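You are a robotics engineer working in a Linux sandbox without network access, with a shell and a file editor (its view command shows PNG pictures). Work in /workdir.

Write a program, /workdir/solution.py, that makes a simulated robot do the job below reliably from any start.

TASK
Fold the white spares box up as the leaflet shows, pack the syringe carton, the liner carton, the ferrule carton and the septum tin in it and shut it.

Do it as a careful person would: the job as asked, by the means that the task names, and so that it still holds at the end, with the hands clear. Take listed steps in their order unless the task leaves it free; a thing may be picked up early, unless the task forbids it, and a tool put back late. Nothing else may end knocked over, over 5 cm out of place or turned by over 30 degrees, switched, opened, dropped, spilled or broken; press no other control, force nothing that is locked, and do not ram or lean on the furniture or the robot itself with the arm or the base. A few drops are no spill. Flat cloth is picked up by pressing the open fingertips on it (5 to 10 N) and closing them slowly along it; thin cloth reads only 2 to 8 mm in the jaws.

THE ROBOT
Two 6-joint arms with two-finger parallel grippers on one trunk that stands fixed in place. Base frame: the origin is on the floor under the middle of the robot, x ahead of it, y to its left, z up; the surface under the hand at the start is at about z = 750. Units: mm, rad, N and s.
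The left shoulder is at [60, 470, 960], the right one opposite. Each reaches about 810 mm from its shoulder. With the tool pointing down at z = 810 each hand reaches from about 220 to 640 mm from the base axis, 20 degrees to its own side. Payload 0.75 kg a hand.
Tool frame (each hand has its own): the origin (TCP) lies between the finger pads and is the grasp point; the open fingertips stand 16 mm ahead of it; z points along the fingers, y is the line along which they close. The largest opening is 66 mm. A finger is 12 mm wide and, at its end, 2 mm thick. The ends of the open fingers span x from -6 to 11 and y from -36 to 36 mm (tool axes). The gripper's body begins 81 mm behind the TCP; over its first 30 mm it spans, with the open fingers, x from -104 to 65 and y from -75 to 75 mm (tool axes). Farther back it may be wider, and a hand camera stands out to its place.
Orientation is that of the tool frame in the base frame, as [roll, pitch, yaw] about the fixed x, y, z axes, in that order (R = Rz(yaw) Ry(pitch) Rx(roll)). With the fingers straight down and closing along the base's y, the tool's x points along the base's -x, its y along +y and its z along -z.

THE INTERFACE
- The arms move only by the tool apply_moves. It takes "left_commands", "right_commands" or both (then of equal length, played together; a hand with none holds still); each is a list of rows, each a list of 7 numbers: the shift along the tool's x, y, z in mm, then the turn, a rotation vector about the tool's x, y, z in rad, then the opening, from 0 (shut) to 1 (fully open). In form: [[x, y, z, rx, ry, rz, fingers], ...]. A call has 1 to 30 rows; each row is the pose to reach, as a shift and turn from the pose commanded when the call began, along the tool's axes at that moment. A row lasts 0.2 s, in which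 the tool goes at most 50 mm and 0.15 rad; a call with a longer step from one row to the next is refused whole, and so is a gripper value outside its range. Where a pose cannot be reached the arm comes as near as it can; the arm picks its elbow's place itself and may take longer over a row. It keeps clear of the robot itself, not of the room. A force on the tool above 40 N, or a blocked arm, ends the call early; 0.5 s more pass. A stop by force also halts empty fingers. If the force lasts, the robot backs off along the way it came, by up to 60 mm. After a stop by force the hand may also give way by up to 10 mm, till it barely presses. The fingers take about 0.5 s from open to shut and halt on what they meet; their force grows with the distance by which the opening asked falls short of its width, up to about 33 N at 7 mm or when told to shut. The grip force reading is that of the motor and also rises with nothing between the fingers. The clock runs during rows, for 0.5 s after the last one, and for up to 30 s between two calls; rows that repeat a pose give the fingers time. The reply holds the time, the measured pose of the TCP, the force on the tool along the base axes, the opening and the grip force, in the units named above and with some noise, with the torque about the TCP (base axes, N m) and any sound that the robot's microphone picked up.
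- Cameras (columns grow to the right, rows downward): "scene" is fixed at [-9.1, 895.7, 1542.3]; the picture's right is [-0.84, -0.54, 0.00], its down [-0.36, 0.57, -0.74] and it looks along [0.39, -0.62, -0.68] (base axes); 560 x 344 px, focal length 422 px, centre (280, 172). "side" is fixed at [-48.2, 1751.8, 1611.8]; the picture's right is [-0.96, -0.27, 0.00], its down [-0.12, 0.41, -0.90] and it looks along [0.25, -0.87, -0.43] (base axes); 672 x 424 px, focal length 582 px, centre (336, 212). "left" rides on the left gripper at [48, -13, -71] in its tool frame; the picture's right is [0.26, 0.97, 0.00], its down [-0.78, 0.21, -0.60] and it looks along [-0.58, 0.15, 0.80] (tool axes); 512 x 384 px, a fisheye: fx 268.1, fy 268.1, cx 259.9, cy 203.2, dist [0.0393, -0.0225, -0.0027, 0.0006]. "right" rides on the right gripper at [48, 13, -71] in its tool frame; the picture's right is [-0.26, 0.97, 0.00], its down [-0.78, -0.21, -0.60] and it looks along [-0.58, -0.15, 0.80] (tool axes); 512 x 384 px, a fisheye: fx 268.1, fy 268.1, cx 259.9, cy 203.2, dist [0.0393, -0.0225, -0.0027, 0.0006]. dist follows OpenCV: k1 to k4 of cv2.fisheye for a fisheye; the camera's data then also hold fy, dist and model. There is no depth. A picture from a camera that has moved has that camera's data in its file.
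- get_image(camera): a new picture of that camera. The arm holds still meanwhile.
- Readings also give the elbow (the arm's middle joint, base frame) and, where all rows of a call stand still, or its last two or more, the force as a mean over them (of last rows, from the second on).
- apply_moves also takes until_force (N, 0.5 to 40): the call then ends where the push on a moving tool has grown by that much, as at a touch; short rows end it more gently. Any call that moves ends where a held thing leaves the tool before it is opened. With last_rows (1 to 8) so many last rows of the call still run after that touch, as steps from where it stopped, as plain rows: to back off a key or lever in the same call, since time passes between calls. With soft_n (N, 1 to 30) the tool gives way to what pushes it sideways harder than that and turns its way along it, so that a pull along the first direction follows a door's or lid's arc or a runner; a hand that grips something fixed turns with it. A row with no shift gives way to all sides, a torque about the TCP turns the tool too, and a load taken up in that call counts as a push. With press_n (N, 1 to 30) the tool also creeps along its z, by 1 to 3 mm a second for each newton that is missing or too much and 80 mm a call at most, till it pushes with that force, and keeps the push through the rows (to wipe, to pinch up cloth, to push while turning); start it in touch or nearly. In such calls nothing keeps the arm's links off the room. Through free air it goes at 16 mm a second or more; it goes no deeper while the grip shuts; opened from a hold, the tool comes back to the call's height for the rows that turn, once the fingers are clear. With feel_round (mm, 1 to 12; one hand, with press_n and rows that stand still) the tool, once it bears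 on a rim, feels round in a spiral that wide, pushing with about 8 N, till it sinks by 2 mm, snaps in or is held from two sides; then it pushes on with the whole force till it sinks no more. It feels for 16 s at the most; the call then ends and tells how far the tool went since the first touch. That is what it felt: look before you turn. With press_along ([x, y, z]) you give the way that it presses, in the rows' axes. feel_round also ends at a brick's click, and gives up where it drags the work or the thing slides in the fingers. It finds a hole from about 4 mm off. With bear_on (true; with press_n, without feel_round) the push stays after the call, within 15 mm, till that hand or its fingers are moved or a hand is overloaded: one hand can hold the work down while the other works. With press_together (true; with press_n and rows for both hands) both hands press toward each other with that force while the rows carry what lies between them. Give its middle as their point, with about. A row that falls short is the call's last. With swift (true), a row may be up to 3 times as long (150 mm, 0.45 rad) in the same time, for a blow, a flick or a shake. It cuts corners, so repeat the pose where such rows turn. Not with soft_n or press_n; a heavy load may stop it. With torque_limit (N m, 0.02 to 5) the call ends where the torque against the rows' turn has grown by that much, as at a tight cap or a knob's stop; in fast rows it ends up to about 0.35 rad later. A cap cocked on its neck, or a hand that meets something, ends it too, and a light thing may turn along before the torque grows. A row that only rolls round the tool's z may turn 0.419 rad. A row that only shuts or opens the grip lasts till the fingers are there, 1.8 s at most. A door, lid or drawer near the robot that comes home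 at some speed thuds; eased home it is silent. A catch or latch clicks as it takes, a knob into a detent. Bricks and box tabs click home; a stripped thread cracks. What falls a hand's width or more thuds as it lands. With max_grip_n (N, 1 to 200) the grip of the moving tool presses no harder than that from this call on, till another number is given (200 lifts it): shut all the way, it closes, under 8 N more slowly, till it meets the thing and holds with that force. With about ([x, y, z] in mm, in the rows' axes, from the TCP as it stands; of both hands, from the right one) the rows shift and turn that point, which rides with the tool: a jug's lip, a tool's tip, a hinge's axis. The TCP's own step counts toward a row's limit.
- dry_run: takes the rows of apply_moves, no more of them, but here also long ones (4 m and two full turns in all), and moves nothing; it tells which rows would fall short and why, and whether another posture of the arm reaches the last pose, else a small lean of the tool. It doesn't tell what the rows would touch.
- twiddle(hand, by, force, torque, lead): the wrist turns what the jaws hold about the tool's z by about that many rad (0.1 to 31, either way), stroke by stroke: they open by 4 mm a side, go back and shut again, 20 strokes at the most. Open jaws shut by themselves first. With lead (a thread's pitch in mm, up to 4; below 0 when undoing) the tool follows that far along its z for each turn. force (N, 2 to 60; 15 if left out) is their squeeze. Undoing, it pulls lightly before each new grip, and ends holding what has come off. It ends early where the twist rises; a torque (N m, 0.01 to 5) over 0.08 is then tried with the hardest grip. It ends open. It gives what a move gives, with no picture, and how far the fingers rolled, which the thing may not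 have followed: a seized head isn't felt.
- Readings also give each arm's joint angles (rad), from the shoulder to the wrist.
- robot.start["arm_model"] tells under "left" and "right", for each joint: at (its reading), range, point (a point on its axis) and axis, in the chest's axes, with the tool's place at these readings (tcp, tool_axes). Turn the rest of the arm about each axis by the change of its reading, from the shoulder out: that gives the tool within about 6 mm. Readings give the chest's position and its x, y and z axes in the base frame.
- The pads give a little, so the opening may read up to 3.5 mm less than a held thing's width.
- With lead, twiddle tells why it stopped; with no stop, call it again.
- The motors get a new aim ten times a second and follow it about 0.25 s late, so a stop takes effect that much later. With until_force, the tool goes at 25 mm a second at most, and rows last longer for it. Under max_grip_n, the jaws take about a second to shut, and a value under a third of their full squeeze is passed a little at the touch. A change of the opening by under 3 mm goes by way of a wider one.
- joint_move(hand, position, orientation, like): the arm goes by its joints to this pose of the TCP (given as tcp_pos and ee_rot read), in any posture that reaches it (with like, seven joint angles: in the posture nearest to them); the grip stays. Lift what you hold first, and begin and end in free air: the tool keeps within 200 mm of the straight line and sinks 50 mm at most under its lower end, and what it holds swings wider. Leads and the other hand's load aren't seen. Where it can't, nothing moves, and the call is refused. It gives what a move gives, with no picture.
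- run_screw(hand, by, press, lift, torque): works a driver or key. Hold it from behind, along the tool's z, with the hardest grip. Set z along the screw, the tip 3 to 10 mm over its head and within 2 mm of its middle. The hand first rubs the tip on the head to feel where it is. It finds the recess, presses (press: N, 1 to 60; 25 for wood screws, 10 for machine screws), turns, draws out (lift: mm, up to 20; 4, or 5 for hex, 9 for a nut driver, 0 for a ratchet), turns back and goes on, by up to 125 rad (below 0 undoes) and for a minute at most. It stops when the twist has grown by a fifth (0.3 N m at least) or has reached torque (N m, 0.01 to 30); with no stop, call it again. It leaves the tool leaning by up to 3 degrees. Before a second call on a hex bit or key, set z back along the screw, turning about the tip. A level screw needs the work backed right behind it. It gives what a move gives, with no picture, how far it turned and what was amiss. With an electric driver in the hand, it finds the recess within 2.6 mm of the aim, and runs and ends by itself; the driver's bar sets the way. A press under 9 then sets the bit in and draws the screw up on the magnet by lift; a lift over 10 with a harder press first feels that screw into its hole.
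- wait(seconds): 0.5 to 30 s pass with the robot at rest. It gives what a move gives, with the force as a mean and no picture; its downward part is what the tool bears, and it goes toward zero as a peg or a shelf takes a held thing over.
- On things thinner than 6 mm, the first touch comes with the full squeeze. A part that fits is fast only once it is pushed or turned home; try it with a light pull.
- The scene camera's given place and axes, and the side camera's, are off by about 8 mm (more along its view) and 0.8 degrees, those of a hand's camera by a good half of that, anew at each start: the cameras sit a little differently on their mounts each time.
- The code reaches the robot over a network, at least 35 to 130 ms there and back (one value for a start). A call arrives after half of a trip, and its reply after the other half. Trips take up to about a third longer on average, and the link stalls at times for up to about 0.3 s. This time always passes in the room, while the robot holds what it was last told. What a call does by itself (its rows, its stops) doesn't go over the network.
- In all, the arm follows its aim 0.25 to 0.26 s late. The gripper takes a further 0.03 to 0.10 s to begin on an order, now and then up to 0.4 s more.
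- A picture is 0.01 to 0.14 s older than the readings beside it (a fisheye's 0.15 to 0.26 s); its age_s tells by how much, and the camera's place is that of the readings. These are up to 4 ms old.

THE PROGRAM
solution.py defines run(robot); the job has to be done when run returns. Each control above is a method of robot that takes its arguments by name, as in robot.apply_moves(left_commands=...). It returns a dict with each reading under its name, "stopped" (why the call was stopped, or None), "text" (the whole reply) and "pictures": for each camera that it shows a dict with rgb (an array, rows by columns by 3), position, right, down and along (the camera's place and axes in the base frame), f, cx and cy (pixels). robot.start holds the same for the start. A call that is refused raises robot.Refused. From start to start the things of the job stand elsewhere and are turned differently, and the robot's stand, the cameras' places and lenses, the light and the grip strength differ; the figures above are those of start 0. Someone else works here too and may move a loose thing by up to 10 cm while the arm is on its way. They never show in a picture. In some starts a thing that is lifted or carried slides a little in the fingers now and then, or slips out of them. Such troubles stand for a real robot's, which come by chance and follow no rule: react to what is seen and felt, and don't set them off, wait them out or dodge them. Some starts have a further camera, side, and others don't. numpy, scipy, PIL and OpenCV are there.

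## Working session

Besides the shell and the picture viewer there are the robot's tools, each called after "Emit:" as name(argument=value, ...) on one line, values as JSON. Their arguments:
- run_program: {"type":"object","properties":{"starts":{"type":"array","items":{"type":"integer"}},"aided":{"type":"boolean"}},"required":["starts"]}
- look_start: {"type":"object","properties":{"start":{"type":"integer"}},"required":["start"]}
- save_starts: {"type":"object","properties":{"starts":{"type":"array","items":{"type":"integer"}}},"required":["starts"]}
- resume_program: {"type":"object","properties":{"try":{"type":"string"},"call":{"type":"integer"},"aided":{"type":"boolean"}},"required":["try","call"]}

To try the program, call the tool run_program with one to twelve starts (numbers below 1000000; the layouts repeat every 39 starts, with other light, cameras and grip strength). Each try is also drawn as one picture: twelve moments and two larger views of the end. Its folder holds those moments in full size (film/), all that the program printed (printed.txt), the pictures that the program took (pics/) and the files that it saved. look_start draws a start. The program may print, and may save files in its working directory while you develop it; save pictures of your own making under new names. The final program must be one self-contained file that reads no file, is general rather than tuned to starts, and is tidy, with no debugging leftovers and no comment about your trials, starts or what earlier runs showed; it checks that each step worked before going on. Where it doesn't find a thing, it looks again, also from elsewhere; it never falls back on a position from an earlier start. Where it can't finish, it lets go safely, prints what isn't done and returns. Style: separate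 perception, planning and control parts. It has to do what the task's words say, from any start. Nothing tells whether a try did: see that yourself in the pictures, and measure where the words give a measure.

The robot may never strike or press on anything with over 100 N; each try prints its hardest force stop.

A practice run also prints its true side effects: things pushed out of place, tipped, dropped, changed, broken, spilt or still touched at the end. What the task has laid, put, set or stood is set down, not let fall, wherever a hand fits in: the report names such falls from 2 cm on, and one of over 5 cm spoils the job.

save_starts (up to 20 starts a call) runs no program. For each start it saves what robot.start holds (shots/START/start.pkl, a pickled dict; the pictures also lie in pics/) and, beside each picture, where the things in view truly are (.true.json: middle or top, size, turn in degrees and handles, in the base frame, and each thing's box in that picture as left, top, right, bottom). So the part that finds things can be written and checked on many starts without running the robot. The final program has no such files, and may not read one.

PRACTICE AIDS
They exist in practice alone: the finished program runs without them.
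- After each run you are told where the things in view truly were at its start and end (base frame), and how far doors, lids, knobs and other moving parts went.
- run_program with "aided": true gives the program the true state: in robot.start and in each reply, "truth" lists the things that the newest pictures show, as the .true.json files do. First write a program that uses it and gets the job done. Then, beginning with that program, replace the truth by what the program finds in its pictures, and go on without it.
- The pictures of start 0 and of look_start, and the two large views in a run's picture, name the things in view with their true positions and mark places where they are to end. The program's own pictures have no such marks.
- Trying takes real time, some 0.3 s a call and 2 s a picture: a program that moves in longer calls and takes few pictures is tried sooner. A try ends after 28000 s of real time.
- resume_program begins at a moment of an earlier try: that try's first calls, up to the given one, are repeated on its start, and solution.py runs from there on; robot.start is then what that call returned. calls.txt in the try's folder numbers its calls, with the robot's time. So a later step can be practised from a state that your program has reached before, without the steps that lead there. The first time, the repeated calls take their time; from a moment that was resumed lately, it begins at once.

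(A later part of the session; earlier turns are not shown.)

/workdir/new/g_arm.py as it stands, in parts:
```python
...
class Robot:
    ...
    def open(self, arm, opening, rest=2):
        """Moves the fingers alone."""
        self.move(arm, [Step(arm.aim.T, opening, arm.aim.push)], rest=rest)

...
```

```bash
cd /workdir; SKIP=go HIDE='sl sr rf lb rb' ./tq 094 313 245 345 | head -90; echo ======; SKIP=go HIDE='sl sr rf lb rb' ./tq 094 325 208 258
```

```text
246 SEE take l 15 0.79 d(-1,4,y0)
247 take L(95,1,39 w26 F4) R(-105,-724,201 w66 F-0) @455,334,1,y-2 
248 take L(95,1,38 w2 g33 F11) @452,334,0,y-2 
249 slide L(33,-120,42 w2 g33 F-7) @387,229,2,y-10 
250 release L(96,-1,43 w22 F-4) R(44,-618,202 w66 F-0) 
251 release L(103,-2,105 w22 F-7) 
253 SEE slide l 23 0.88 d(3,4,y0)
255 SEE slip_under r 17 0.80 d(2,4,y-0)
256 slip_unde L(6,2,134 w66 F-4) R(-55,-181,30 w66 F7) 
258 SEE take l 12 0.85 d(1,1,y-1)
259 take L(-96,-1,40 w26 F6) R(-54,-177,30 w66 F5) 
260 take L(-96,-1,39 w2 g33 F6) 
261 slip_unde L(-94,-1,72 w2 g33 F-11) @390,228,20,y-11 
262 slip_unde R(-54,-152,29 w66 F7) 
263 slip_unde L(-96,-1,40 w2 g33 F6) @390,229,1,y-10 f6 t3 i2
264 release L(-96,-1,40 w22 F-1) f3 b1
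265 release L(-103,-1,100 w22 F-10) 
267 pin_floor L(-25,12,10 w20 F5) t2
268 pin_floor L(-25,12,6 w19 F19) f6 t3 b0
269 roll_over R(-54,-32,63 w26 F12) f89 t70 i25 lf102
270 insist i26
271 unpin_flo L(-26,13,84 w20 F-8) R(-54,-34,54 w27 F8) f88 t86 i25 lf95
273 shut_wall L(49,-66,62 w56 F4) t95 i18 lf93
274 shut_wall L(47,-67,40 w51 F9) t94 i26 lf92
275 insist L(47,-66,25 w43 F6) @390,226,0,y-13 t97 i38 lf90
276 insist L(49,-67,28 w43 F3) i36
277 shut_wall R(-57,-48,73 w28 F-6) i35
278 shut_wall L(49,-80,22 w18 g30 F6) @388,222,0,y-12 f89 t87 i78
279 press_hom L(47,-80,28 w14 g25 F-4) @387,224,4,y-13 t74 i97 b2
280 beside L(49,-82,23 w14 g15 F7) @389,222,0,y-12 i98 b0
281 press_hom R(-55,-48,58 w27 F11) 
282 beside L(49,-83,23 w9 g20 F7) f90 t70 i109
283 beside L(49,-83,22 w11 F-0) 
284 press_hom R(-55,-47,58 w26 F16) t69
285 beside i110
286 beside i109
287 press_hom t70
290 press_hom R(-55,-48,58 w25 F23) 
293 press_hom i108
294 beside L(49,-83,22 w9 g19 F1) i109
295 roll_over R(-56,-114,106 w28 F-7) @386,222,1,y-10 i110 b-1
296 release L(48,-84,22 w40 F-0) i109 b0
297 release L(77,-78,90 w40 F-1) 
299 SEE see l 18 0.91 d(0,4,y-0) f90/90 t80/70!! i96/109!!
301 SEE see r 20 0.77 d(0,4,y-1) f89/90 t80/70!! i97/109!! lf83/90!!
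STATE front call 301 655s cpu 77 real 886
303 SEE look_at_ear l 25 0.85 d(1,2,y-0) t79/70!! i98/109!! lf83/90!! lb81/82
305 pin_box L(-26,54,111 w66 F-2) R(-54,-67,63 w0 g24 F5) 
306 pin_box R(-55,-67,53 w0 g24 F13) 
308 SEE take l 22 0.93 d(1,3,y-1) t78/70!! i98/109!! lf83/90!!
309 take L(-53,84,40 w26 F6) 
310 take L(-53,85,39 w1 g33 F11) i108
311 roll L(-77,39,38 w2 g33 F13) 
313 roll L(-52,75,38 w2 g32 F-6) 
314 release L(-53,75,38 w22 F-5) 
315 release L(-51,74,98 w22 F-8) 
317 SEE look_at_ear l 25 0.93 d(2,3,y-0) t78/70!! i98/107!! lf83/90!! lb95/95
319 SEE look_at_ear l 18 0.92 d(2,3,y-0) t77/70!! i98/107!! lf83/90!! rb80/80
321 SEE take l 11 0.88 d(0,4,y-0) t77/70!! i97/107!! lf83/90!!
322 take L(53,85,39 w26 F5) i107
323 take L(53,85,38 w2 g33 F7) i106
324 roll L(77,41,38 w2 g33 F3) 
326 roll L(53,74,38 w2 g33 F-7) 
327 release L(53,74,41 w22 F-5) 
328 release L(54,74,100 w22 F-7) 
330 SEE look_at_ear l 17 0.88 d(2,3,y-0) t76/70!! i96/105!! lf83/90!! rb95/95
332 SEE look_at_flap l 11 0.93 d(-3,3,y-1) t76/70!! i96/105!! fl-0/0 lf83/90!!
333 pinch L(-1,305,8 w66 F5) R(-51,-66,52 w0 g24 F10) i104 wr0
334 pinch L(-2,304,3 w65 F20) t71
335 pinch f89
340 pinch i103
342 pinch L(-2,303,2 w58 g13 F21) f90 fl1
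343 pinch L(-1,296,19 w53 F12) fl13
344 pinch L(1,310,61 w65 F-7) i102
======
208 SEE look_at_ear l 22 0.93 d(-3,4,y-0) lf90/86
STATE ears call 208 428s cpu 47 real 558
210 SEE take l 24 0.94 d(-4,5,y-0)
211 take L(97,-0,39 w26 F4) R(-68,-671,206 w66 F1) @423,281,0,y-2 
212 take L(96,-1,38 w2 g33 F8) 
213 slide L(58,-66,41 w2 g34 F-6) @384,230,2,y-10 
214 release L(94,-1,42 w22 F-6) R(52,-617,206 w66 F-0) 
215 release L(101,-0,104 w22 F-7) 
217 SEE slide l 30 0.90 d(-3,5,y0)
219 SEE slip_under r 28 0.96 d(-3,5,y0)
220 slip_unde R(-55,-181,28 w66 F8) 
222 SEE take l 17 0.95 d(-3,3,y-0)
223 take L(-96,-1,40 w26 F6) 
224 take L(-96,-1,40 w2 g33 F10) 
225 slip_unde L(-97,-1,71 w2 g33 F-9) @384,230,19,y-10 
226 slip_unde R(-54,-155,29 w66 F6) 
227 slip_unde L(-95,-0,41 w2 g33 F5) @387,231,1,y-10 f5 t2 i2
228 release L(-96,0,40 w22 F4) f3 b1
229 release L(-104,-0,98 w22 F-7) 
231 pin_floor L(-26,14,10 w20 F6) 
232 pin_floor L(-26,13,6 w19 F20) f5 b0
233 roll_over R(-55,-29,74 w28 F19) f92 t39 i50 lf103
234 insist t40 i51
235 insist i52
236 unpin_flo L(-24,13,82 w19 F-6) R(-55,-27,71 w27 F18) i55
238 shut_wall L(49,-65,57 w55 F4) R(-49,-30,65 w27 F15) @393,231,0,y-9 f91 t37 i70 lf100
239 shut_wall L(47,-68,39 w50 F7) R(-49,-30,63 w27 F14) f89 t57 i68 lf92
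240 insist L(48,-67,26 w43 F8) t59 i81 lf91
241 shut_wall L(47,-71,25 w43 F5) R(-57,-47,74 w29 F-6) @393,222,0,y-13 f87 t58 i78 lf89
242 shut_wall L(47,-83,21 w8 g19 F6) f90 t63 i117 lf90
243 beside t59 i120
244 press_hom L(47,-84,18 w9 g3 F5) R(-56,-46,64 w27 F13) @389,223,1,y-10 t63 i117
246 beside L(47,-83,18 w11 F3) t64 i112
247 press_hom t69 i108
248 beside L(47,-84,17 w8 g24 F4) t72
249 beside L(47,-84,16 w11 F3) t76 i103
250 press_hom R(-55,-46,62 w27 F18) t80 i99 heard: click, click
251 roll_over R(-58,-112,107 w29 F-4) @385,221,1,y-8 
252 release L(46,-84,15 w40 F2) 
253 release L(76,-79,91 w40 F1) 
255 SEE see l 30 0.94 d(-5,5,y-0) f91/90 t80/80 i96/99
257 SEE see r 28 0.92 d(-3,4,y-0) f89/90 t84/80 i97/99
STATE front call 257 522s cpu 51 real 676
```

```bash
cd /workdir; SKIP=go HIDE='sl sr rf lb rb' ./tq 094 341 355 470 | cut -c1-120; for s in 316 319 321 323 334 339 343 345; do echo == $s; SKIP=go HIDE='sl sr rf lb rb' ./tq 094 $s 0 900 | grep -E 'roll_over|insist|shut_wall|click' | cut -c1-110| head -12; done
```

```text
355 SEE take l 16 0.90 d(3,2,y-0)
356 take L(-96,-1,41 w26 F5) R(-55,-179,30 w66 F6) @385,229,1,y-10 
357 take L(-95,-1,41 w2 g21 F7) @388,229,0,y-10 
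358 slip_unde L(-95,-0,71 w2 g21 F-9) @388,230,18,y-10 
359 slip_unde R(-54,-155,28 w66 F7) 
360 slip_unde L(-96,-0,41 w2 g21 F9) @387,229,1,y-10 f6 t2 i2
361 release L(-96,-0,41 w22 F0) f3 t3 b1
362 release L(-103,-1,99 w22 F-7) t2
364 pin_floor L(-25,12,10 w20 F5) 
365 pin_floor L(-25,12,6 w19 F19) f6 b0
366 roll_over R(-54,-31,60 w26 F10) f89 t83 i18 lf104
367 insist R(-54,-32,56 w26 F10) f88 t89 lf101
368 insist f87 t90 i17 lf99
369 insist f86 t91 i15 lf98
370 insist f87 i14 lf99
371 unpin_flo L(-24,12,80 w20 F-7) t92
373 shut_wall L(49,-67,60 w56 F3) R(-59,-30,55 w27 F6) @383,233,0,y-9 f88 t89 i21 lf98
374 shut_wall L(46,-68,45 w51 F16) t87 i28 lf97
375 insist L(46,-69,26 w43 F6) @382,222,0,y-11 f89 t97 i34 lf91
376 insist L(48,-66,26 w44 g3 F4) f88 t96 i36 lf90
377 shut_wall R(-59,-47,74 w28 F-6) 
378 shut_wall L(48,-79,21 w21 g20 F5) f89 i65
379 press_hom L(47,-79,25 w19 g17 F-6) t89 i74 b1
380 beside L(48,-81,22 w19 g16 F8) i75 b0
381 press_hom R(-58,-48,57 w27 F10) t88
382 beside i76
386 beside t87 i77
387 press_hom R(-57,-48,56 w25 F18) 
393 press_hom R(-57,-48,55 w24 F25) i78
395 roll_over L(48,-84,22 w17 g21 F7) R(-59,-113,107 w28 F-6) @382,219,0,y-10 t82 i84
396 release L(48,-84,21 w40 F1) f88 t79 i72 lf89
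397 release L(76,-78,91 w40 F-1) @408,222,1,y-9 f52 t57 i48 lf88
399 SEE see l 34 0.90 d(2,4,y0) f54/50!! t48/56!! i53/48!!
401 SEE see l 29 0.93 d(2,4,y0) f54/50!! t47/56!! i54/48!!
403 SEE see r 20 0.86 d(2,5,y0) f50/50 t48/56!! i52/48!!
405 pin_floor L(-27,10,10 w20 F5) R(-59,-223,107 w66 F-6) f50 t56
406 pin_floor L(-26,10,8 w20 F22) f49
408 approach_ R(-54,-75,86 w28 F2) 
409 roll_over R(-53,-32,62 w27 F14) f79 t60 i50 lf119
410 insist f80 t59 lf118
411 insist f81 t57 i52 lf117
412 insist f82 t56 i53 lf116
413 unpin_flo L(-24,10,82 w20 F-6) 
415 shut_wall L(48,-66,60 w55 F4) t53 i56 lf115
416 shut_wall L(47,-66,52 w53 g5 F23) R(-55,-31,60 w25 F13) f84 t40 i70 lf111
417 insist L(48,-69,52 w52 g4 F2) R(-55,-30,61 w27 F0) @409,219,0,y-11 f83 t44 i66 lf106 STOP (left hand): force at 40 N
Trying again to lock the front wall: stopped in row 4 (left hand): the force on the tool passed its limit at 40 N (the r
418 let_go L(50,-67,59 w66 F-11) f82 t52 i57
419 let_go t54 i55
420 let_go L(67,-68,119 w65 F-1) lf105
421 let_go R(-54,-28,80 w48 F-6) @408,216,0,y-11 f57 t58 i52 lf92
422 let_go f56 i51
423 let_go R(-56,-62,122 w48 F-6) f50 t56 i48
424 jump L(67,-68,114 w65 F2) 
425 jump R(-56,-63,119 w48 F3) 
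427 SEE see l 28 0.90 d(2,4,y-0) f53/50 t47/56!! i53/48!! lf86/92!!
429 SEE see r 22 0.94 d(3,4,y-0) f50/50 t48/56!! i53/48!! lf86/92!!
432 SEE take l 26 0.94 d(1,5,y-0) t49/56!! i55/48!! lf86/92!!
433 take L(94,-3,38 w26 F4) R(37,-606,207 w66 F-1) wr0
434 take L(95,-3,38 w2 g21 F2) @405,217,0,y-11 f49 lf91
435 slide L(72,12,42 w2 g21 F-5) @385,233,3,y-10 
436 release L(97,0,41 w22 F-0) R(49,-616,207 w66 F-2) 
437 release L(106,-1,101 w22 F-6) 
439 SEE slide l 29 0.88 d(3,4,y-0) t50/56!! i53/48!!
441 SEE see l 26 0.88 d(2,4,y-0) f54/49?!! t47/56?!! i52/48!!
443 SEE see r 24 0.92 d(3,5,y-0) f49/49 t48/56!! i53/48!!
445 pin_floor L(-25,10,11 w21 F5) 
446 pin_floor L(-25,11,7 w19 F20) @385,233,0,y-10 
448 approach_ R(-55,-75,86 w28 F3) 
449 roll_over R(-54,-31,63 w26 F14) f77 t60 i50 lf121
451 insist f78 t58 i52 lf120
452 insist lf119
453 unpin_flo L(-26,12,82 w21 F-8) 
455 shut_wall L(49,-66,60 w56 F3) t56 i54
456 shut_wall L(48,-68,54 w53 g5 F26) t52 i59 lf118
457 insist L(51,-67,55 w51 g2 F4) R(-52,-31,63 w27 F-0) t51 i60 lf116 STOP (left hand): force at 45 N (the re
Trying again to lock the front wall: stopped in row 4 (left hand): the force on the tool passed its limit at 45 N (the r
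458 let_go L(51,-64,57 w64 F-14) t55 i56 lf115
459 let_go f77 t56 i55 lf114
460 let_go L(66,-70,119 w66 F-2) R(-54,-29,66 w27 F2) @386,238,0,y-10 f73 lf108
461 let_go R(-55,-26,87 w47 F-7) @385,233,0,y-10 f50 i48 lf92
463 let_go R(-53,-62,127 w47 F-6) 
464 jump L(66,-70,116 w66 F4) 
465 jump R(-53,-63,123 w47 F3) 
467 SEE see l 28 0.90 d(2,4,y0) f54/50!! t47/56!! i53/48!!
469 SEE see r 23 0.93 d(2,4,y0) f49/50 t49/56!! i54/48!!
== 316
285 roll_over R(-55,-29,71 w26 F15) f93 t41 i48 lf106
286 insist i49
287 insist f92 i50
288 insist R(-55,-28,68 w26 F15) t40 i53
291 shut_wall L(55,-61,70 w54 F16) R(-46,-31,62 w25 F12) @369,234,0,y-10 t34 i70 lf103
292 shut_wall L(49,-69,49 w50 F24) f91 t32 i77 lf101
293 insist L(47,-68,22 w44 F7) R(-49,-32,58 w26 F11) f89 t57 i83 lf91
294 insist L(46,-65,24 w44 F2) i79
295 insist L(48,-66,29 w43 F4) i76
296 shut_wall R(-55,-44,80 w28 F-6) f87 t59 i75 lf89
297 shut_wall L(43,-84,17 w8 g20 F8) @366,233,1,y-11 f90 t63 i117 lf90
307 beside L(45,-84,15 w12 F-1) t80 i99 heard: click, click
== 319
313 roll_over R(-54,-28,70 w27 F12) f92 t41 i49 lf104
314 insist t42 i51
315 insist R(-54,-29,66 w26 F14) t41 i55
316 insist i57 lf103
319 shut_wall L(48,-66,59 w56 F4) R(-57,-30,60 w26 F12) f91 t43 i63 lf101
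320 shut_wall L(47,-65,36 w51 F6) f89 t61 i62 lf92
321 insist L(46,-65,24 w43 F6) R(-57,-31,58 w26 F12) i75
322 insist t62 i74 lf91
323 shut_wall L(47,-68,26 w44 F3) R(-57,-45,81 w28 F-6) f87 t65 i71 lf89
324 shut_wall L(45,-80,18 w8 g18 F4) @355,237,1,y-11 f90 t70 i110 lf90
330 beside L(46,-82,16 w9 g13 F3) t80 heard: click, click
331 roll_over R(-55,-109,115 w28 F-6) i100
== 321
409 roll_over R(-54,-29,68 w27 F14) f93 t44 i42 lf109
410 insist i45
411 insist i46
412 insist R(-54,-29,65 w26 F17) i48
415 shut_wall L(48,-69,62 w56 F4) R(-55,-30,61 w27 F14) i55 lf108
416 shut_wall L(48,-70,52 w50 F21) R(-55,-31,58 w27 F13) f91 t35 i71 lf105
417 insist L(49,-69,50 w44 g2 F29) t36 i76 lf104
418 insist L(47,-65,16 w43 F5) R(-55,-32,54 w26 F12) f88 t66 i78 lf90
419 shut_wall R(-56,-47,74 w28 F-6) @386,233,1,y-11 f87 t67 i73 lf89
420 shut_wall L(47,-80,19 w8 g18 F2) @388,234,6,y-11 f90 t68 i112 lf90
427 beside L(49,-80,16 w12 F2) t80 i99 heard: click, click
429 roll_over R(-56,-114,108 w28 F-6) @386,232,1,y-9 
== 323
455 roll_over R(-56,-29,69 w26 F16) f92 t40 i50 lf104
456 insist i52
457 insist t41 i53
458 insist R(-55,-29,65 w26 F16) t39 i58 lf103
461 shut_wall L(48,-68,61 w56 F4) R(-56,-30,60 w26 F12) f91 t40 i67 lf100
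462 shut_wall L(47,-64,36 w50 F5) f89 t55 i69 lf92
463 insist L(47,-65,27 w43 F8) i82 lf91
464 shut_wall R(-53,-46,81 w28 F-6) f88 t56 lf89
465 shut_wall L(47,-81,19 w9 g17 F7) f90 t71 i109 lf90
473 press_hom t80 i99 heard: click, click
474 roll_over R(-53,-112,114 w28 F-5) @358,231,1,y-9 
== 334
289 roll_over R(-56,-29,73 w27 F19) f93 t50 i34 lf111
290 insist i37 lf112
291 insist R(-56,-28,69 w26 F18) t49 i41 lf111
294 shut_wall L(49,-66,61 w56 F4) R(-57,-29,66 w26 F17) t50 i48
295 shut_wall L(46,-68,52 w50 F22) R(-56,-30,63 w26 F16) f91 t39 i65 lf108
296 insist L(46,-68,50 w47 F1) R(-56,-30,62 w27 F1) f90 t45 i64 lf96 STOP (left hand): force at 40 N (the re
314 roll_over R(-57,-29,59 w27 F10) f89 t49 i61 lf92
318 shut_wall L(52,-61,59 w55 F4) R(-54,-29,58 w27 F10) @382,241,0,y-10 f88 t55 i56
319 shut_wall L(47,-67,40 w50 F8) f89 t52 i68 lf91
320 insist L(45,-69,28 w44 F6) f88 i83 lf90
321 insist L(48,-67,26 w43 F3) t53 i82
322 shut_wall R(-57,-47,77 w28 F-5) t54 lf89
== 339
350 roll_over R(-53,-28,79 w27 F20) f97 t51 i19 lf123
351 insist i20 lf124
352 insist t52 i22 lf125
355 shut_wall L(48,-67,64 w56 F7) f96 i26 lf128
356 shut_wall L(50,-65,62 w52 g3 F36) R(-54,-26,73 w26 F19) t44 i39 lf129
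357 insist L(50,-64,62 w46 F4) R(-53,-25,73 w27 F3) t46 i37 STOP (left hand): force at 44 N (the re
391 roll_over R(-54,-26,72 w27 F16) f92 t39 i52 lf103
392 insist t40
393 insist i54
396 shut_wall L(48,-66,61 w55 F4) R(-55,-27,62 w26 F14) t38 i68 lf100 f91
397 shut_wall L(46,-64,37 w50 F5) R(-55,-28,59 w26 F15) f88 t64 i59 lf91
398 insist L(46,-65,25 w43 F6) t65 i72 lf90
== 343
264 roll_over R(-55,-28,74 w27 F17) f94 t48 i30 lf115
265 insist i32
266 insist R(-54,-28,71 w26 F18) i35
269 shut_wall L(55,-62,73 w54 F19) R(-45,-30,65 w25 F14) @369,231,0,y-10 f93 t44 i49 lf115
270 shut_wall L(52,-65,54 w51 g2 F31) f92 t36 i64 lf113
271 insist L(52,-65,53 w48 F3) R(-48,-29,63 w28 F1) t35 i66 lf112 STOP (left hand): force at 41 N (the re
289 roll_over R(-55,-30,60 w27 F10) f86 t45 i63 lf106
290 insist i64
291 insist R(-55,-29,58 w26 F12) f88 t46 i65 lf107
294 shut_wall L(50,-66,57 w55 F4) f88 t56 i55 lf91
295 shut_wall L(45,-66,36 w50 F7) R(-58,-28,56 w26 F10) i71 lf90
296 insist L(44,-67,24 w45 g3 F6) t57 i82 lf89
== 345
288 roll_over R(-55,-28,73 w28 F16) f92 t42 i48 lf104
289 insist i49
290 insist i52 lf103
293 shut_wall L(48,-65,58 w56 F4) R(-58,-29,64 w27 F14) @385,243,0,y-9 f91 t39 i69 lf100
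294 shut_wall L(47,-66,37 w51 F6) f89 t59 i66 lf92
295 insist L(46,-65,25 w43 F6) R(-59,-29,62 w27 F15) i79 lf91
296 insist t60 i80
297 insist f88 t62 i77 lf90
298 shut_wall L(47,-71,26 w43 F3) R(-63,-46,73 w29 F-6) @386,236,0,y-11 f87 t63 i72 lf89
299 shut_wall L(46,-82,17 w9 g19 F5) @384,240,1,y-11 f90 t67 i113 lf90
304 press_hom t80 i99 heard: click, click
305 roll_over R(-61,-112,106 w29 F-5) @380,237,1,y-8 
```

```bash
cd /workdir; cat > sw.py <<'E'
import re,sys,glob
for f in sorted(glob.glob(f'runs/{sys.argv[1]}_start*/more.txt')):
    st={}; out=[]; prev=None; d=''
    for line in open(f):
        if ' SEE ' in line:
            m=re.search(r'd\(\S+\)',line); d=m.group(0) if m else ''
            continue
        m=re.match(r'(\d+) \d+s (\w+)\S* (.*)\| (\S*)(.*)',line)
        if not m: continue
        before=dict(st); st.update({k:int(v) for k,v in re.findall(r'(\w+)=(-?\d+)',m.group(5).split('STOP')[0])})
        if prev and prev.startswith(('pin_floor','approach_wall')) and m.group(2)=='roll_over':
            R=re.search(r'R\(.*?\)',m.group(3))
            print(f.split('start')[1][:3], m.group(1), d, 'before', *[f"{k}{before.get(k,0)}" for k in 'sl sr lf rf f t i'.split()], '| after', *[f"{k}{st.get(k,0)}" for k in 'sl sr lf rf f t i'.split()], R and R.group(0))
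        prev=m.group(2) if m.group(2)!='go' else prev
E
python3 sw.py 094; ls runs | tail -60 | cut -c1-3 | uniq -c | tail -8
```

```text
313 269 d(1,1,y-1) before sl81 sr84 lf80 rf84 f6 t3 i2 | after sl86 sr86 lf102 rf101 f89 t70 i25 R(-54,-31.5,63.4 w26.1 g0 F12)
316 285 d(-0,-1,y-1) before sl80 sr83 lf84 rf85 f34 t1 i1 | after sl81 sr81 lf106 rf109 f93 t41 i48 R(-55,-28.7,70.8 w26.4 g0 F15)
319 313 d(5,3,y-1) before sl81 sr84 lf85 rf86 f34 t1 i1 | after sl82 sr83 lf104 rf112 f92 t41 i49 R(-54,-27.8,69.9 w26.9 g0 F12)
321 409 d(-2,1,y-1) before sl80 sr82 lf87 rf80 f7 t3 i3 | after sl81 sr81 lf109 rf109 f93 t44 i42 R(-54,-29.1,67.9 w26.6 g0 F14)
323 455 d(4,1,y-1) before sl82 sr82 lf85 rf84 f33 t1 i1 | after sl81 sr81 lf104 rf104 f92 t40 i50 R(-56,-29.2,69.3 w26.4 g0 F16)
325 233 d(-3,3,y-0) before sl81 sr83 lf86 rf79 f5 t2 i2 | after sl81 sr81 lf103 rf103 f92 t39 i50 R(-55,-29.0,73.5 w28.1 g0 F19)
334 289 d(7,-1,y-1) before sl77 sr82 lf85 rf85 f6 t3 i3 | after sl82 sr82 lf111 rf110 f93 t50 i34 R(-56,-29.0,72.9 w26.9 g0 F19)
334 314 d(7,1,y-1) before sl84 sr84 lf90 rf91 f46 t27 i35 | after sl84 sr89 lf92 rf108 f89 t49 i61 R(-57,-29.1,58.6 w27.1 g0 F10)
339 350 d(1,-1,y-1) before sl80 sr76 lf85 rf85 f33 t1 i1 | after sl76 sr75 lf123 rf127 f97 t51 i19 R(-53,-28.4,78.9 w26.6 g0 F20)
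339 391 d(2,-1,y-0) before sl79 sr77 lf92 rf93 f54 t28 i17 | after sl81 sr81 lf103 rf107 f92 t39 i52 R(-54,-26.0,71.8 w26.9 g0 F16)
341 366 d(3,2,y-0) before sl82 sr82 lf84 rf87 f6 t2 i2 | after sl90 sr90 lf104 rf103 f89 t83 i18 R(-54,-31.0,59.9 w26.3 g0 F10)
341 409 d(2,5,y0) before sl83 sr82 lf88 rf87 f49 t56 i48 | after sl91 sr92 lf119 rf126 f79 t60 i50 R(-53,-32.0,62.2 w26.7 g0 F14)
341 449 d(3,5,y-0) before sl83 sr81 lf91 rf94 f49 t56 i48 | after sl91 sr92 lf121 rf130 f77 t60 i50 R(-54,-31.1,62.7 w26.5 g0 F14)
341 475 d(2,4,y0) before sl83 sr82 lf92 rf94 f49 t56 i48 | after sl91 sr92 lf121 rf128 f76 t60 i51 R(-54,-31.1,62.5 w26.4 g0 F14)
341 500 d(2,4,y0) before sl83 sr82 lf92 rf94 f50 t56 i48 | after sl91 sr92 lf122 rf128 f76 t61 i51 R(-54,-30.9,62.6 w26.7 g0 F14)
341 526 d(2,4,y0) before sl83 sr82 lf92 rf94 f49 t56 i48 | after sl91 sr92 lf120 rf129 f77 t60 i51 R(-54,-31.7,63.4 w26.4 g0 F13)
341 551 d(2,5,y-0) before sl83 sr82 lf91 rf94 f49 t56 i48 | after sl91 sr92 lf120 rf129 f78 t60 i51 R(-54,-31.5,63.0 w26.4 g0 F13)
341 608 d(4,3,y-0) before sl83 sr81 lf91 rf94 f40 t54 i46 | after sl91 sr92 lf120 rf132 f75 t61 i50 R(-53,-30.7,64.1 w27.1 g0 F14)
341 634 d(2,5,y0) before sl83 sr82 lf92 rf94 f49 t56 i48 | after sl91 sr92 lf119 rf130 f78 t60 i51 R(-54,-31.1,63.6 w26.3 g0 F15)
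341 659 d(3,4,y0) before sl83 sr82 lf91 rf94 f49 t56 i48 | after sl91 sr92 lf120 rf129 f77 t60 i51 R(-55,-31.0,64.3 w26.7 g0 F14)
341 684 d(2,4,y-0) before sl83 sr82 lf91 rf94 f49 t56 i48 | after sl91 sr92 lf120 rf129 f78 t60 i50 R(-54,-30.8,64.3 w26.3 g0 F14)
341 709 d(2,4,y-0) before sl83 sr82 lf91 rf94 f49 t56 i48 | after sl91 sr92 lf119 rf130 f78 t60 i51 R(-54,-30.6,64.2 w26.5 g0 F14)
341 734 d(2,4,y0) before sl83 sr82 lf92 rf94 f49 t56 i48 | after sl90 sr92 lf118 rf130 f79 t59 i50 R(-54,-30.3,64.6 w26.6 g0 F14)
341 760 d(2,4,y-1) before sl83 sr82 lf91 rf94 f49 t56 i48 | after sl90 sr92 lf116 rf131 f79 t59 i50 R(-55,-31.5,64.6 w26.4 g0 F15)
341 799 d(2,4,y-0) before sl83 sr81 lf90 rf94 f49 t56 i48 | after sl90 sr92 lf118 rf131 f79 t59 i50 R(-53,-30.9,64.6 w26.4 g0 F13)
343 264 d(2,1,y-0) before sl81 sr79 lf84 rf84 f34 t1 i1 | after sl80 sr80 lf115 rf115 f94 t48 i30 R(-55,-28.1,73.8 w26.8 g0 F17)
343 289 d(3,1,y-1) before sl84 sr84 lf91 rf93 f52 t24 i34 | after sl87 sr88 lf106 rf110 f86 t45 i63 R(-55,-29.6,60.5 w26.6 g0 F10)
345 288 d(-3,-3,y-1) before sl83 sr83 lf80 rf83 f6 t3 i2 | after sl82 sr82 lf104 rf104 f92 t42 i48 R(-55,-28.3,72.8 w27.8 g0 F16)
      1 087
      1 088
     12 089
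      1 090
      1 091
      1 092
      1 093
     12 094
```

```bash
cd /workdir; SKIP=go HIDE='lb rb' ./tq 094 313 269 298 | cut -c1-130; SKIP=go HIDE='lb rb' ./tq 094 319 319 331 | cut -c1-130;  SKIP=go HIDE='lb rb' ./tq 094 321 415 429 | cut -c1-130; ls runs/094_start313/pics | sed -n '1,200p' | tr '\n' ' ' | cut -c1-900; grep -n -i -E 'tab|slot' runs/094_start313/*.txt | head
```

```text
269 roll_over L(-25,12,6 w19 F22) R(-54,-32,63 w26 F12) @390,231,0,y-10 sl86 sr86 f89 t70 i25 lf102 rf101
270 insist sl87 sr87 i26
271 unpin_flo L(-26,13,84 w20 F-8) R(-54,-34,54 w27 F8) sl90 sr90 f88 t86 i25 lf95 rf95
273 shut_wall L(49,-66,62 w56 F4) sl91 sr91 t95 i18 lf93 rf93
274 shut_wall L(47,-67,40 w51 F9) t94 i26 lf92 rf92
275 insist L(47,-66,25 w43 F6) @390,226,0,y-13 sl90 t97 i38 lf90 rf90
276 insist L(49,-67,28 w43 F3) i36
277 shut_wall R(-57,-48,73 w28 F-6) i35
278 shut_wall L(49,-80,22 w18 g30 F6) @388,222,0,y-12 sr90 f89 t87 i78
279 press_hom L(47,-80,28 w14 g25 F-4) @387,224,4,y-13 sl89 sr89 t74 i97 b2
280 beside L(49,-82,23 w14 g15 F7) @389,222,0,y-12 i98 b0
281 press_hom R(-55,-48,58 w27 F11) sl88 sr88
282 beside L(49,-83,23 w9 g20 F7) f90 t70 i109
283 beside L(49,-83,22 w11 F-0) 
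284 press_hom R(-55,-47,58 w26 F16) t69
285 beside i110
286 beside i109
287 press_hom t70
290 press_hom R(-55,-48,58 w25 F23) 
293 press_hom i108
294 beside L(49,-83,22 w9 g19 F1) i109
295 roll_over R(-56,-114,106 w28 F-7) @386,222,1,y-10 i110 b-1
296 release L(48,-84,22 w40 F-0) i109 b0
297 release L(77,-78,90 w40 F-1) 
319 shut_wall L(48,-66,59 w56 F4) R(-57,-30,60 w26 F12) @356,235,0,y-11 t43 i63
320 shut_wall L(47,-65,36 w51 F6) sl86 f89 t61 i62 lf92 rf93
321 insist L(46,-65,24 w43 F6) R(-57,-31,58 w26 F12) i75 rf92
322 insist t62 i74 lf91 rf91
323 shut_wall L(47,-68,26 w44 F3) R(-57,-45,81 w28 F-6) sl87 sr87 f87 t65 i71 lf89 rf89
324 shut_wall L(45,-80,18 w8 g18 F4) sl88 sr88 f90 t70 i110 lf90 rf90
325 beside L(46,-82,17 w12 g2 F5) t68 i108
326 press_hom R(-55,-47,62 w27 F12) t69 i107
327 beside L(46,-82,17 w9 g16 F4) t72 i109
328 beside L(46,-82,16 w12 F2) i107
329 press_hom sl89 sr89 t78 i101
330 beside L(46,-82,16 w9 g13 F3) t80 heard: click, click
331 roll_over R(-55,-109,115 w28 F-6) @353,233,1,y-10 i100
415 shut_wall L(48,-69,62 w56 F4) R(-55,-30,61 w27 F14) @387,236,0,y-10 sl85 i55
416 shut_wall L(48,-70,52 w50 F21) R(-55,-31,58 w27 F13) sl86 sr85 f91 t35 i71 lf105 rf105
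417 insist L(49,-69,50 w44 g2 F29) sl87 sr86 t36 i76 lf104 rf103
418 insist L(47,-65,16 w43 F5) R(-55,-32,54 w26 F12) sr87 f88 t66 i78 lf90 rf90
419 shut_wall R(-56,-47,74 w28 F-6) @386,233,1,y-11 f87 t67 i73 lf89 rf89
420 shut_wall L(47,-80,19 w8 g18 F2) @388,234,6,y-11 sl88 sr88 f90 t68 i112 lf90 rf90
421 beside L(48,-80,18 w12 g2 F3) t66 i110 b1
422 press_hom R(-53,-49,59 w27 F13) @389,233,0,y-11 t67 i109 b0
423 beside L(48,-80,16 w8 g22 F3) t71
424 beside L(48,-80,16 w12 F1) t72 i107
425 press_hom sl89 sr89 t78 i101
426 beside L(49,-80,16 w9 g21 F2) t79
427 beside L(49,-80,16 w12 F2) t80 i99 heard: click, click
428 press_hom R(-53,-48,57 w26 F18) 
429 roll_over R(-56,-114,108 w28 F-6) @386,232,1,y-9 
000_left.json 000_left.png 000_right.json 000_right.png 000_scene.json 000_scene.png 000_side.json 000_side.png 003_left.json 003_left.png 006_left.json 006_left.png 008_left.json 008_left.png 012_left.json 012_left.png 015_left.json 015_left.png 017_left.json 017_left.png 021_left.json 021_left.png 024_left.json 024_left.png 028_left.json 028_left.png 036_left.json 036_left.png 039_left.json 039_left.png 057_left.json 057_left.png 074_left.json 074_left.png 094_left.json 094_left.png 096_left.json 096_left.png 099_left.json 099_left.png 1001_left.json 1001_left.png 1006_left.json 1006_left.png 1018_left.json 1018_left.png 107_left.json 107_left.png 120_left.json 120_left.png 123_left.json 123_left.png 131_left.json 131_left.png 133_left.json 133_left.png 150_left.json 150_left.png 168_left.json 168_left.png 170_left.json 170_left.png 172_left.json 172_left.png 180_left.json 180_left.png
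```

```bash
cd /workdir; SKIP=go HIDE='sl sr lf rf lb rb f t i' ./tq 094 321 436 560 | grep -v -E '^[0-9]+ (pinch|roll|release)' | cut -c1-130 | head -60; python3 ft.py 094 | cut -c1-220
```

```text
437 SEE look_at_ear l 30 0.94 d(-1,-0,y0) lb84/84
439 pin_box R(-56,-68,62 w0 g25 F4) @386,232,1,y-9 
440 pin_box R(-56,-66,50 w0 g26 F11) 
442 SEE take l 30 0.96 d(-2,1,y0) i95/99!!
443 take L(-55,82,40 w26 F6) 
444 take L(-55,82,40 w2 g33 F4) 
451 SEE look_at_ear l 29 0.97 d(-2,-0,y-0) lb94/94
453 SEE look_at_ear l 21 0.96 d(-2,-0,y-0) i95/99!! rb81/81
455 SEE take l 16 0.97 d(-2,-1,y-0) i94/99!!
456 take L(54,84,39 w26 F5) 
457 take L(54,84,38 w2 g32 F8) 
459 wait @389,233,0,y-10 
464 SEE look_at_ear l 20 0.94 d(-1,-0,y-0) i94/99!! rb94/94
466 SEE look_at_flap l 13 0.97 d(-1,-1,y-1) i94/99!! fl-0/0
481 SEE look_at_flap l 12 0.93 d(-2,-0,y0) i94/99!! fl20/18
483 fork L(-0,316,14 w45 F4) 
484 fork L(3,319,7 w22 F4) R(-55,-65,49 w0 g26 F6) @388,230,1,y-10 fl15
485 fork L(-4,296,24 w8 g20 F-2) R(-56,-67,43 w0 g26 F6) @381,211,1,y-9 fl39
486 grip_anew fl41
487 grip_anew L(-5,292,24 w0 g26 F-2) @378,187,0,y-9 fl17
Trying again to raise the back wall: no hold on flap
488 let_go L(-3,292,34 w20 F-7) R(-57,-68,40 w0 g26 F3) 
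490 let_go L(-2,304,90 w20 F-8) 
491 let_go R(-58,-65,47 w20 F-7) 
493 let_go R(-59,-101,90 w20 F-6) 
494 jump L(-2,306,91 w20 F3) 
495 jump R(-59,-102,86 w20 F3) 
497 SEE see l 40 0.98 d(-1,-2,y0) i94/99!! b-0/0 l-2/-0? fl20/17?
499 SEE see l 40 0.95 d(-2,-2,y0) i93/99!! b-1/0 l0/-0? fl17/17?
501 SEE take l 28 0.97 d(-4,-1,y0) t85/80!! i94/99!!
502 take L(90,-0,39 w26 F4) R(-57,-55,78 w20 F2) 
503 take L(89,0,38 w2 g33 F2) 
504 slide L(102,48,43 w2 g33 F-5) @394,224,4,y-5 
508 SEE slide l 26 0.92 d(-2,-0,y-0) t84/80!! i95/99!!
510 pin_box R(-54,-66,65 w0 g26 F5) 
511 pin_box L(7,1,132 w66 F-4) R(-56,-67,49 w0 g26 F10) 
513 SEE look_at_flap l 12 0.89 d(-2,0,y-0) i95/99!! fl-4/17!!
530 SEE look_at_flap l 11 0.85 d(-3,0,y0) i95/99!! fl23/19!!
532 fork L(1,311,13 w46 F4) 
533 fork L(2,315,8 w23 F3) @394,218,1,y-6 
534 fork L(-4,296,23 w7 g16 F-2) R(-56,-67,41 w0 g26 F5) @390,203,1,y-5 fl41
535 grip_anew fl39
536 grip_anew L(-6,294,23 w4 g33 F0) @390,193,1,y-5 fl29
537 grip_anew L(-6,294,23 w0 g26 F-3) fl20
Trying again to raise the back wall: no hold on flap
538 let_go L(-3,294,34 w20 F-7) 
540 let_go L(-2,306,92 w20 F-9) R(-57,-68,39 w0 g25 F4) 
541 let_go R(-56,-66,48 w20 F-7) @389,189,1,y-4 
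543 let_go R(-57,-100,92 w20 F-7) 
544 jump L(-1,307,92 w20 F4) 
545 jump R(-57,-102,88 w20 F4) 
547 SEE see l 40 1.00 d(-1,-1,y-0) i94/100!! b0/-0 l-2/0? fl23/20?
549 SEE see l 40 0.95 d(-1,-1,y-0) i94/100!! b-0/-0 l-1/0? fl17/20?
551 SEE take l 28 0.96 d(-3,-2,y0) t86/79!! i94/100!!
552 take L(92,-1,41 w26 F4) R(-58,-66,82 w20 F2) 
553 take L(92,-1,40 w2 g33 F10) 
554 slide L(94,35,42 w2 g33 F-4) @395,226,1,y-5 
558 SEE slide l 26 0.92 d(-4,-0,y-0) t85/79!! i94/100!!
560 pin_box L(7,-1,131 w66 F-3) R(-55,-67,67 w0 g26 F4) 
313 sr P36>15(17) P52>22(24) F22>52w8g21 a8 a8 a8 F26>74w2g33 | sl P42>19(21) F19>44w8g14 a6 a7 a0 F24>59w5g23 a6 a0 F29>71w2g33 | fl P13>13(16) P63>28(25) F28>74w2g32
316 sr P37>16(17) P54>23(23) F23>73w2g29 | sl P4>4(2) P44>17(-5) P56>24(22) F24>50w7g11 a5 a4 a0 F27>66w4g28 | fl P15>15(18) P27>27(31) F27>74w2g29
319 sr P37>16(17) P23>23(24) F23>51w7g27 a8 a8 a8 F24>58w6g23 a0 F27>68w3g33 | sl P11>11(17) P50>21(19) P56>24(22) F24>65w4g33 a7 a4 a5 | fl P16>16(22) F16>39w5g28 a0 P57>26(24) F26>71w3g33
321 sr P37>16(18) P54>23(24) F23>54w8g16 a8 a0 F26>54w8g14 a8 a7 a8 F28>73w2g34 F58>75w2g33 | sl P42>19(18) P57>25(24) F25>55w7g14 a5 a0 F29>68w3g33 | fl P42>18(20) F18>39w8g20 a7 a0 P19>19(23) F19>41w7g16 a6 a4 a0 F20>4
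323 sr P37>16(18) P21>21(21) F21>50w8g18 a9 a9 a0 F24>49w9g24 a10 a0 F22>61w5g24 a7 | sl P4>4(3) P45>21(24) F21>53w7g24 a0 F26>57w6g14 a6 a0 F29>57w7g21 a7 a7 a0 | fl P47>18(21) F18>73w2g24
325 sr P37>16(18) P55>23(25) F23>64w4g33 a0 F26>74w2g33 | sl P41>19(21) F19>52w7g18 a5 a0 F27>65w3g33 | fl P7>7(8) P56>24(21) F24>74w2g33
331 sr P35>15(16) P22>22(23) F22>64w4g33 a8 a7 a0 F28>69w3g33 F54>74w2g34 | sl P41>15(18) P58>25(24) F25>71w2g33
334 sr P36>16(17) P19>19(20) F19>45w8g20 a8 a7 a0 F23>51w8g22 a8 a8 a8 F25>63w5g20 | sl P41>19(15) P56>24(22) F24>56w6g14 a5 a6 a6 | fl P16>16(19) P24>24(21) F24>72w2g33
339 sr P36>16(16) P21>21(22) F21>49w8g18 a8 a8 a8 F23>54w6g28 a0 F24>60w5g28 a0 F27>72w2g28 | sl P43>20(21) F20>51w7g19 a7 a0 F26>59w5g18 a0 F30>67w3g28 | fl P16>16(17) P62>28(23) F28>73w2g28
341 sr P37>16(18) P55>24(25) F24>47w9g21 a9 a0 F24>53w8g16 a8 a9 a0 F25>56w7g21 a8 | sl P12>12(13) P55>24(22) F24>54w7g14 a6 a6 a6 F28>53w7g21 a0 F29>64w4g21 a7 a6
343 sr P37>16(15) P55>23(24) F23>67w4g33 | sl P40>18(21) F18>44w8g14 a5 a0 F26>65w4g33 | fl P17>17(20) F17>53w4g33 a5 a5 a0 F24>71w2g33
345 sr P36>16(18) P54>23(25) F23>56w6g23 a6 a7 a8 F29>69w3g33 | sl P8>8(8) P9>9(8) P9>9(8) P51>21(23) F21>48w8g24 a7 a0 F23>66w3g33 | fl P12>12(10) P58>26(23) F26>75w2g33
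```

```bash
cd /workdir; SKIP=go HIDE='sl sr lf rf lb rb f t i' ./tq 094 323 696 735 | cut -c1-140; echo; SKIP=go HIDE='sl sr lf rf lb rb f t i' ./tq 094 325 480 520 | cut -c1-140;  echo; SKIP=go HIDE='sl sr lf rf lb rb f t i' ./tq 094 334 590 650 | cut -c1-140
```

```text
696 THING syri [387. 177.] y180 w30 m2.2 [ 3. -1.] z763 tilt0 [ -4. -40.]
696 THING line [360. 229.] y177 w36 m1.2 [5. 0.] z762 tilt0 [-35.  11.]
696 THING ferr [391. 268.] y177 w36 m1.5 [5. 0.] z762 tilt0 [-5. 51.]
696 THING sept [437. 229.] y105 w44 m0.3 [ 4. -1.] z763 tilt0 [43. 15.]
STATE pack call 696 1528s cpu 189 real 1877
698 SEE close l 24 0.86 d(5,1,y-0)
701 tip_lid R(-2,-101,41 w66 F5) @389,215,0,y-3 
702 tip_lid R(0,-87,41 w66 F5) 
704 tip_lid L(3,72,65 w66 F-0) @390,212,2,y-4 b91 l32
705 tip_lid L(3,62,58 w66 F-6) l60
706 tip_lid R(1,-130,105 w66 F-7) @389,209,0,y-4 l59
707 tuck_flap L(5,60,62 w66 F-2) R(2,-90,116 w66 F1) l55 fl59
708 tuck_flap R(0,-63,82 w66 F5) b88 l60 fl101
709 tuck_flap L(5,56,61 w66 F2) R(0,-63,69 w66 F3) b91 l62 fl109
710 tuck_flap R(0,-64,58 w66 F3) l67 fl110
711 tuck_flap L(6,53,63 w66 F7) R(2,-103,93 w66 F-10) @392,205,0,y-4 l64 fl50
712 tuck_flap L(11,55,64 w65 F31) R(7,-109,90 w66 F-10) @396,204,0,y-4 b88 l70 fl33
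713 tuck_flap L(15,56,64 w66 F0) R(11,-84,58 w66 F2) @400,207,0,y-4 b91 l69 fl87 STOP (right hand): force at 40 N (the r
Trying again to shut the lid: stopped in row 4 (right hand): the force on the tool passed its limit at 40 N (the readings are from after the
714 let_go L(18,53,74 w66 F-8) b88 l72 fl83
715 let_go fl82
716 let_go L(15,67,129 w66 F-8) 
717 let_go R(12,-79,86 w66 F-6) b84 l66 fl77
719 let_go R(11,-113,128 w66 F-5) b72 l50 fl59
720 jump L(16,68,130 w66 F4) l51 fl58
721 jump R(10,-115,122 w66 F2) 
724 THING line [371. 222.] y175 w36 m1.6 [3. 1.] z762 tilt0 [-23.   5.]
724 THING sept [449. 221.] y97 w44 m0.3 [3. 0.] z763 tilt0 [55.  8.]
726 SEE is_shut l 16 0.78 d(4,10,y-0) b66/72?!! l20/39!! fl55/58 lb95/90?!! rb97/90?!! wr98/92!!
729 pin_box L(-11,-20,217 w66 F-0) R(-56,-66,65 w0 g18 F4) l39
730 pin_box R(-56,-66,52 w0 g18 F11) 
732 SEE take l 8 0.70 d(4,11,y0) b65/72?!! l23/39?!! fl53/58!! lb95/90!! rb97/90?!! wr100/92?!!
733 take L(-86,73,172 w26 F5) 
734 take L(-86,74,171 w2 g24 F4) wl92
735 roll L(-51,102,170 w3 g24 F-1) l37 fl-20 wl160

480 THING syri [375. 187.] y172 w30 m1.3 [-3.  4.] z763 tilt0 [ -2. -32.]
480 THING line [348. 237.] y174 w36 m0.6 [-4.  3.] z762 tilt0 [-35.  15.]
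480 THING ferr [392. 273.] y173 w36 m1.2 [-3.  5.] z762 tilt0 [ 4. 56.]
480 THING sept [431. 228.] y93 w44 m0.2 [-3.  4.] z763 tilt0 [48. 16.]
STATE pack call 480 1015s cpu 84 real 1278
482 SEE close l 26 0.95 d(-2,4,y-0)
485 tip_lid R(-1,-101,41 w66 F6) @384,214,0,y-7 
486 tip_lid R(0,-87,41 w66 F4) 
488 tip_lid L(3,71,66 w66 F-5) l34 b91
489 tip_lid L(2,60,58 w66 F-5) l62 fl54
490 tip_lid R(1,-131,103 w66 F-7) l61
491 tuck_flap R(1,-88,120 w66 F2) @385,211,0,y-7 
492 tuck_flap R(1,-62,81 w66 F5) @386,214,0,y-7 b87 l71 fl108
493 tuck_flap L(2,58,55 w66 F-6) R(1,-62,70 w66 F5) l75 fl112
494 tuck_flap L(2,55,53 w66 F-4) R(-1,-64,59 w66 F5) b90 l77 fl115
495 tuck_flap R(3,-99,105 w66 F-6) @386,210,0,y-7 b86 l79 fl93
496 tuck_flap L(2,50,48 w66 F5) b89 l88 fl91 wl91
497 tuck_flap R(-0,-67,80 w66 F4) 
498 tuck_flap R(-1,-65,57 w66 F9) b88 l93 fl87
499 tuck_flap L(-2,82,158 w66 F-8) l94 fl86
500 tuck_flap R(2,-109,135 w66 F-5) 
506 SEE is_shut l 22 0.93 d(-4,2,y0) i93/99!! b89/88? l94/94 fl88/86 lb96/90!! rb96/90?!!
STATE shut call 506 1079s cpu 86 real 1351
DONE

590 THING syri [372. 187.] y171 w30 m1.3 [5. 0.] z763 tilt0 [ -4. -33.]
590 THING line [345. 240.] y170 w36 m0.6 [6. 1.] z762 tilt0 [-39.  15.]
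590 THING ferr [383. 278.] y171 w36 m1.3 [7. 0.] z762 tilt0 [-7. 59.]
590 THING sept [424. 226.] y94 w44 m0.2 [ 6. -0.] z763 tilt0 [41. 13.]
STATE pack call 590 1204s cpu 106 real 1500
592 SEE close l 29 0.95 d(7,1,y-1)
595 tip_lid L(-3,-20,216 w66 F-0) R(-1,-100,41 w66 F6) @374,218,0,y-8 
596 tip_lid R(-1,-87,40 w66 F4) 
598 tip_lid L(2,72,65 w66 F-7) wr90 b91 l35
599 tip_lid L(2,61,57 w66 F-5) l62 fl55
600 tip_lid R(4,-129,103 w66 F-7) 
601 tuck_flap R(-1,-88,116 w66 F3) l61
602 tuck_flap R(1,-63,84 w66 F4) @376,221,0,y-9 b86 l70 fl100
603 tuck_flap L(2,59,56 w66 F-4) R(1,-63,71 w66 F6) l75 fl107
604 tuck_flap R(2,-64,60 w66 F4) b88 l78 fl113
605 tuck_flap L(3,56,55 w66 F-5) R(2,-99,104 w66 F-7) b86 l79 fl93
606 tuck_flap L(5,52,55 w66 F16) @377,216,0,y-9 b88 l82 fl94
607 tuck_flap R(1,-68,82 w66 F9) b89 l81 fl95
608 tuck_flap L(8,58,55 w66 F4) R(4,-62,82 w66 F3) @381,220,0,y-9 b87 l83 fl92 STOP (right hand): force at 40 N (the r
Trying again to shut the lid: stopped in row 8 (right hand): the force on the tool passed its limit at 40 N (the readings are from after the
609 let_go L(12,56,62 w66 F-7) fl93
611 let_go L(9,71,118 w66 F-9) 
612 let_go R(6,-57,106 w66 F-6) l82
614 let_go R(7,-94,146 w66 F-6) wl95
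616 jump L(9,71,119 w66 F4) R(6,-95,142 w66 F5) 
622 SEE is_shut l 23 0.92 d(7,-0,y-1) b86/87? l83/82 fl98/93!! lb95/89!! rb96/89?!!
624 press_dow L(2,-56,79 w66 F5) R(44,-603,211 w66 F-1) @385,217,0,y-9 fl94 wl96 STOP (left hand): force at 40 N (the re
Trying again to shut the lid: stopped in row 16 (left hand): the force on the tool passed its limit at 40 N (the readings are from after the
625 let_go L(3,-57,87 w66 F-8) fl93 wl95
627 let_go L(2,-57,148 w66 F-8) 
628 let_go R(44,-603,215 w66 F2) 
629 jump L(2,-58,148 w66 F3) 
635 SEE is_shut l 27 0.90 d(6,-1,y-1) b86/87? l83/82 fl98/93!! lb95/89!! rb96/89?!!
637 press_dow L(2,-56,80 w66 F6) @388,213,0,y-9 fl95 wl96 STOP (left hand): force at 41 N (the re
Trying again to shut the lid: stopped in row 16 (left hand): the force on the tool passed its limit at 41 N (the readings are from after the
638 let_go L(4,-57,88 w66 F-7) fl93 wl95
640 let_go L(3,-56,146 w66 F-7) 
641 let_go R(40,-594,213 w66 F-3) 
642 jump L(3,-56,146 w66 F4) 
647 SEE is_shut l 24 0.81 d(7,3,y-1) b90/87? l79/82 fl98/93!! lb95/89!! rb96/89?!!
649 press_dow L(-1,-54,53 w66 F6) R(37,-595,211 w66 F2) l93 fl87 wl93
650 press_dow L(-1,-56,130 w66 F-7) 
```

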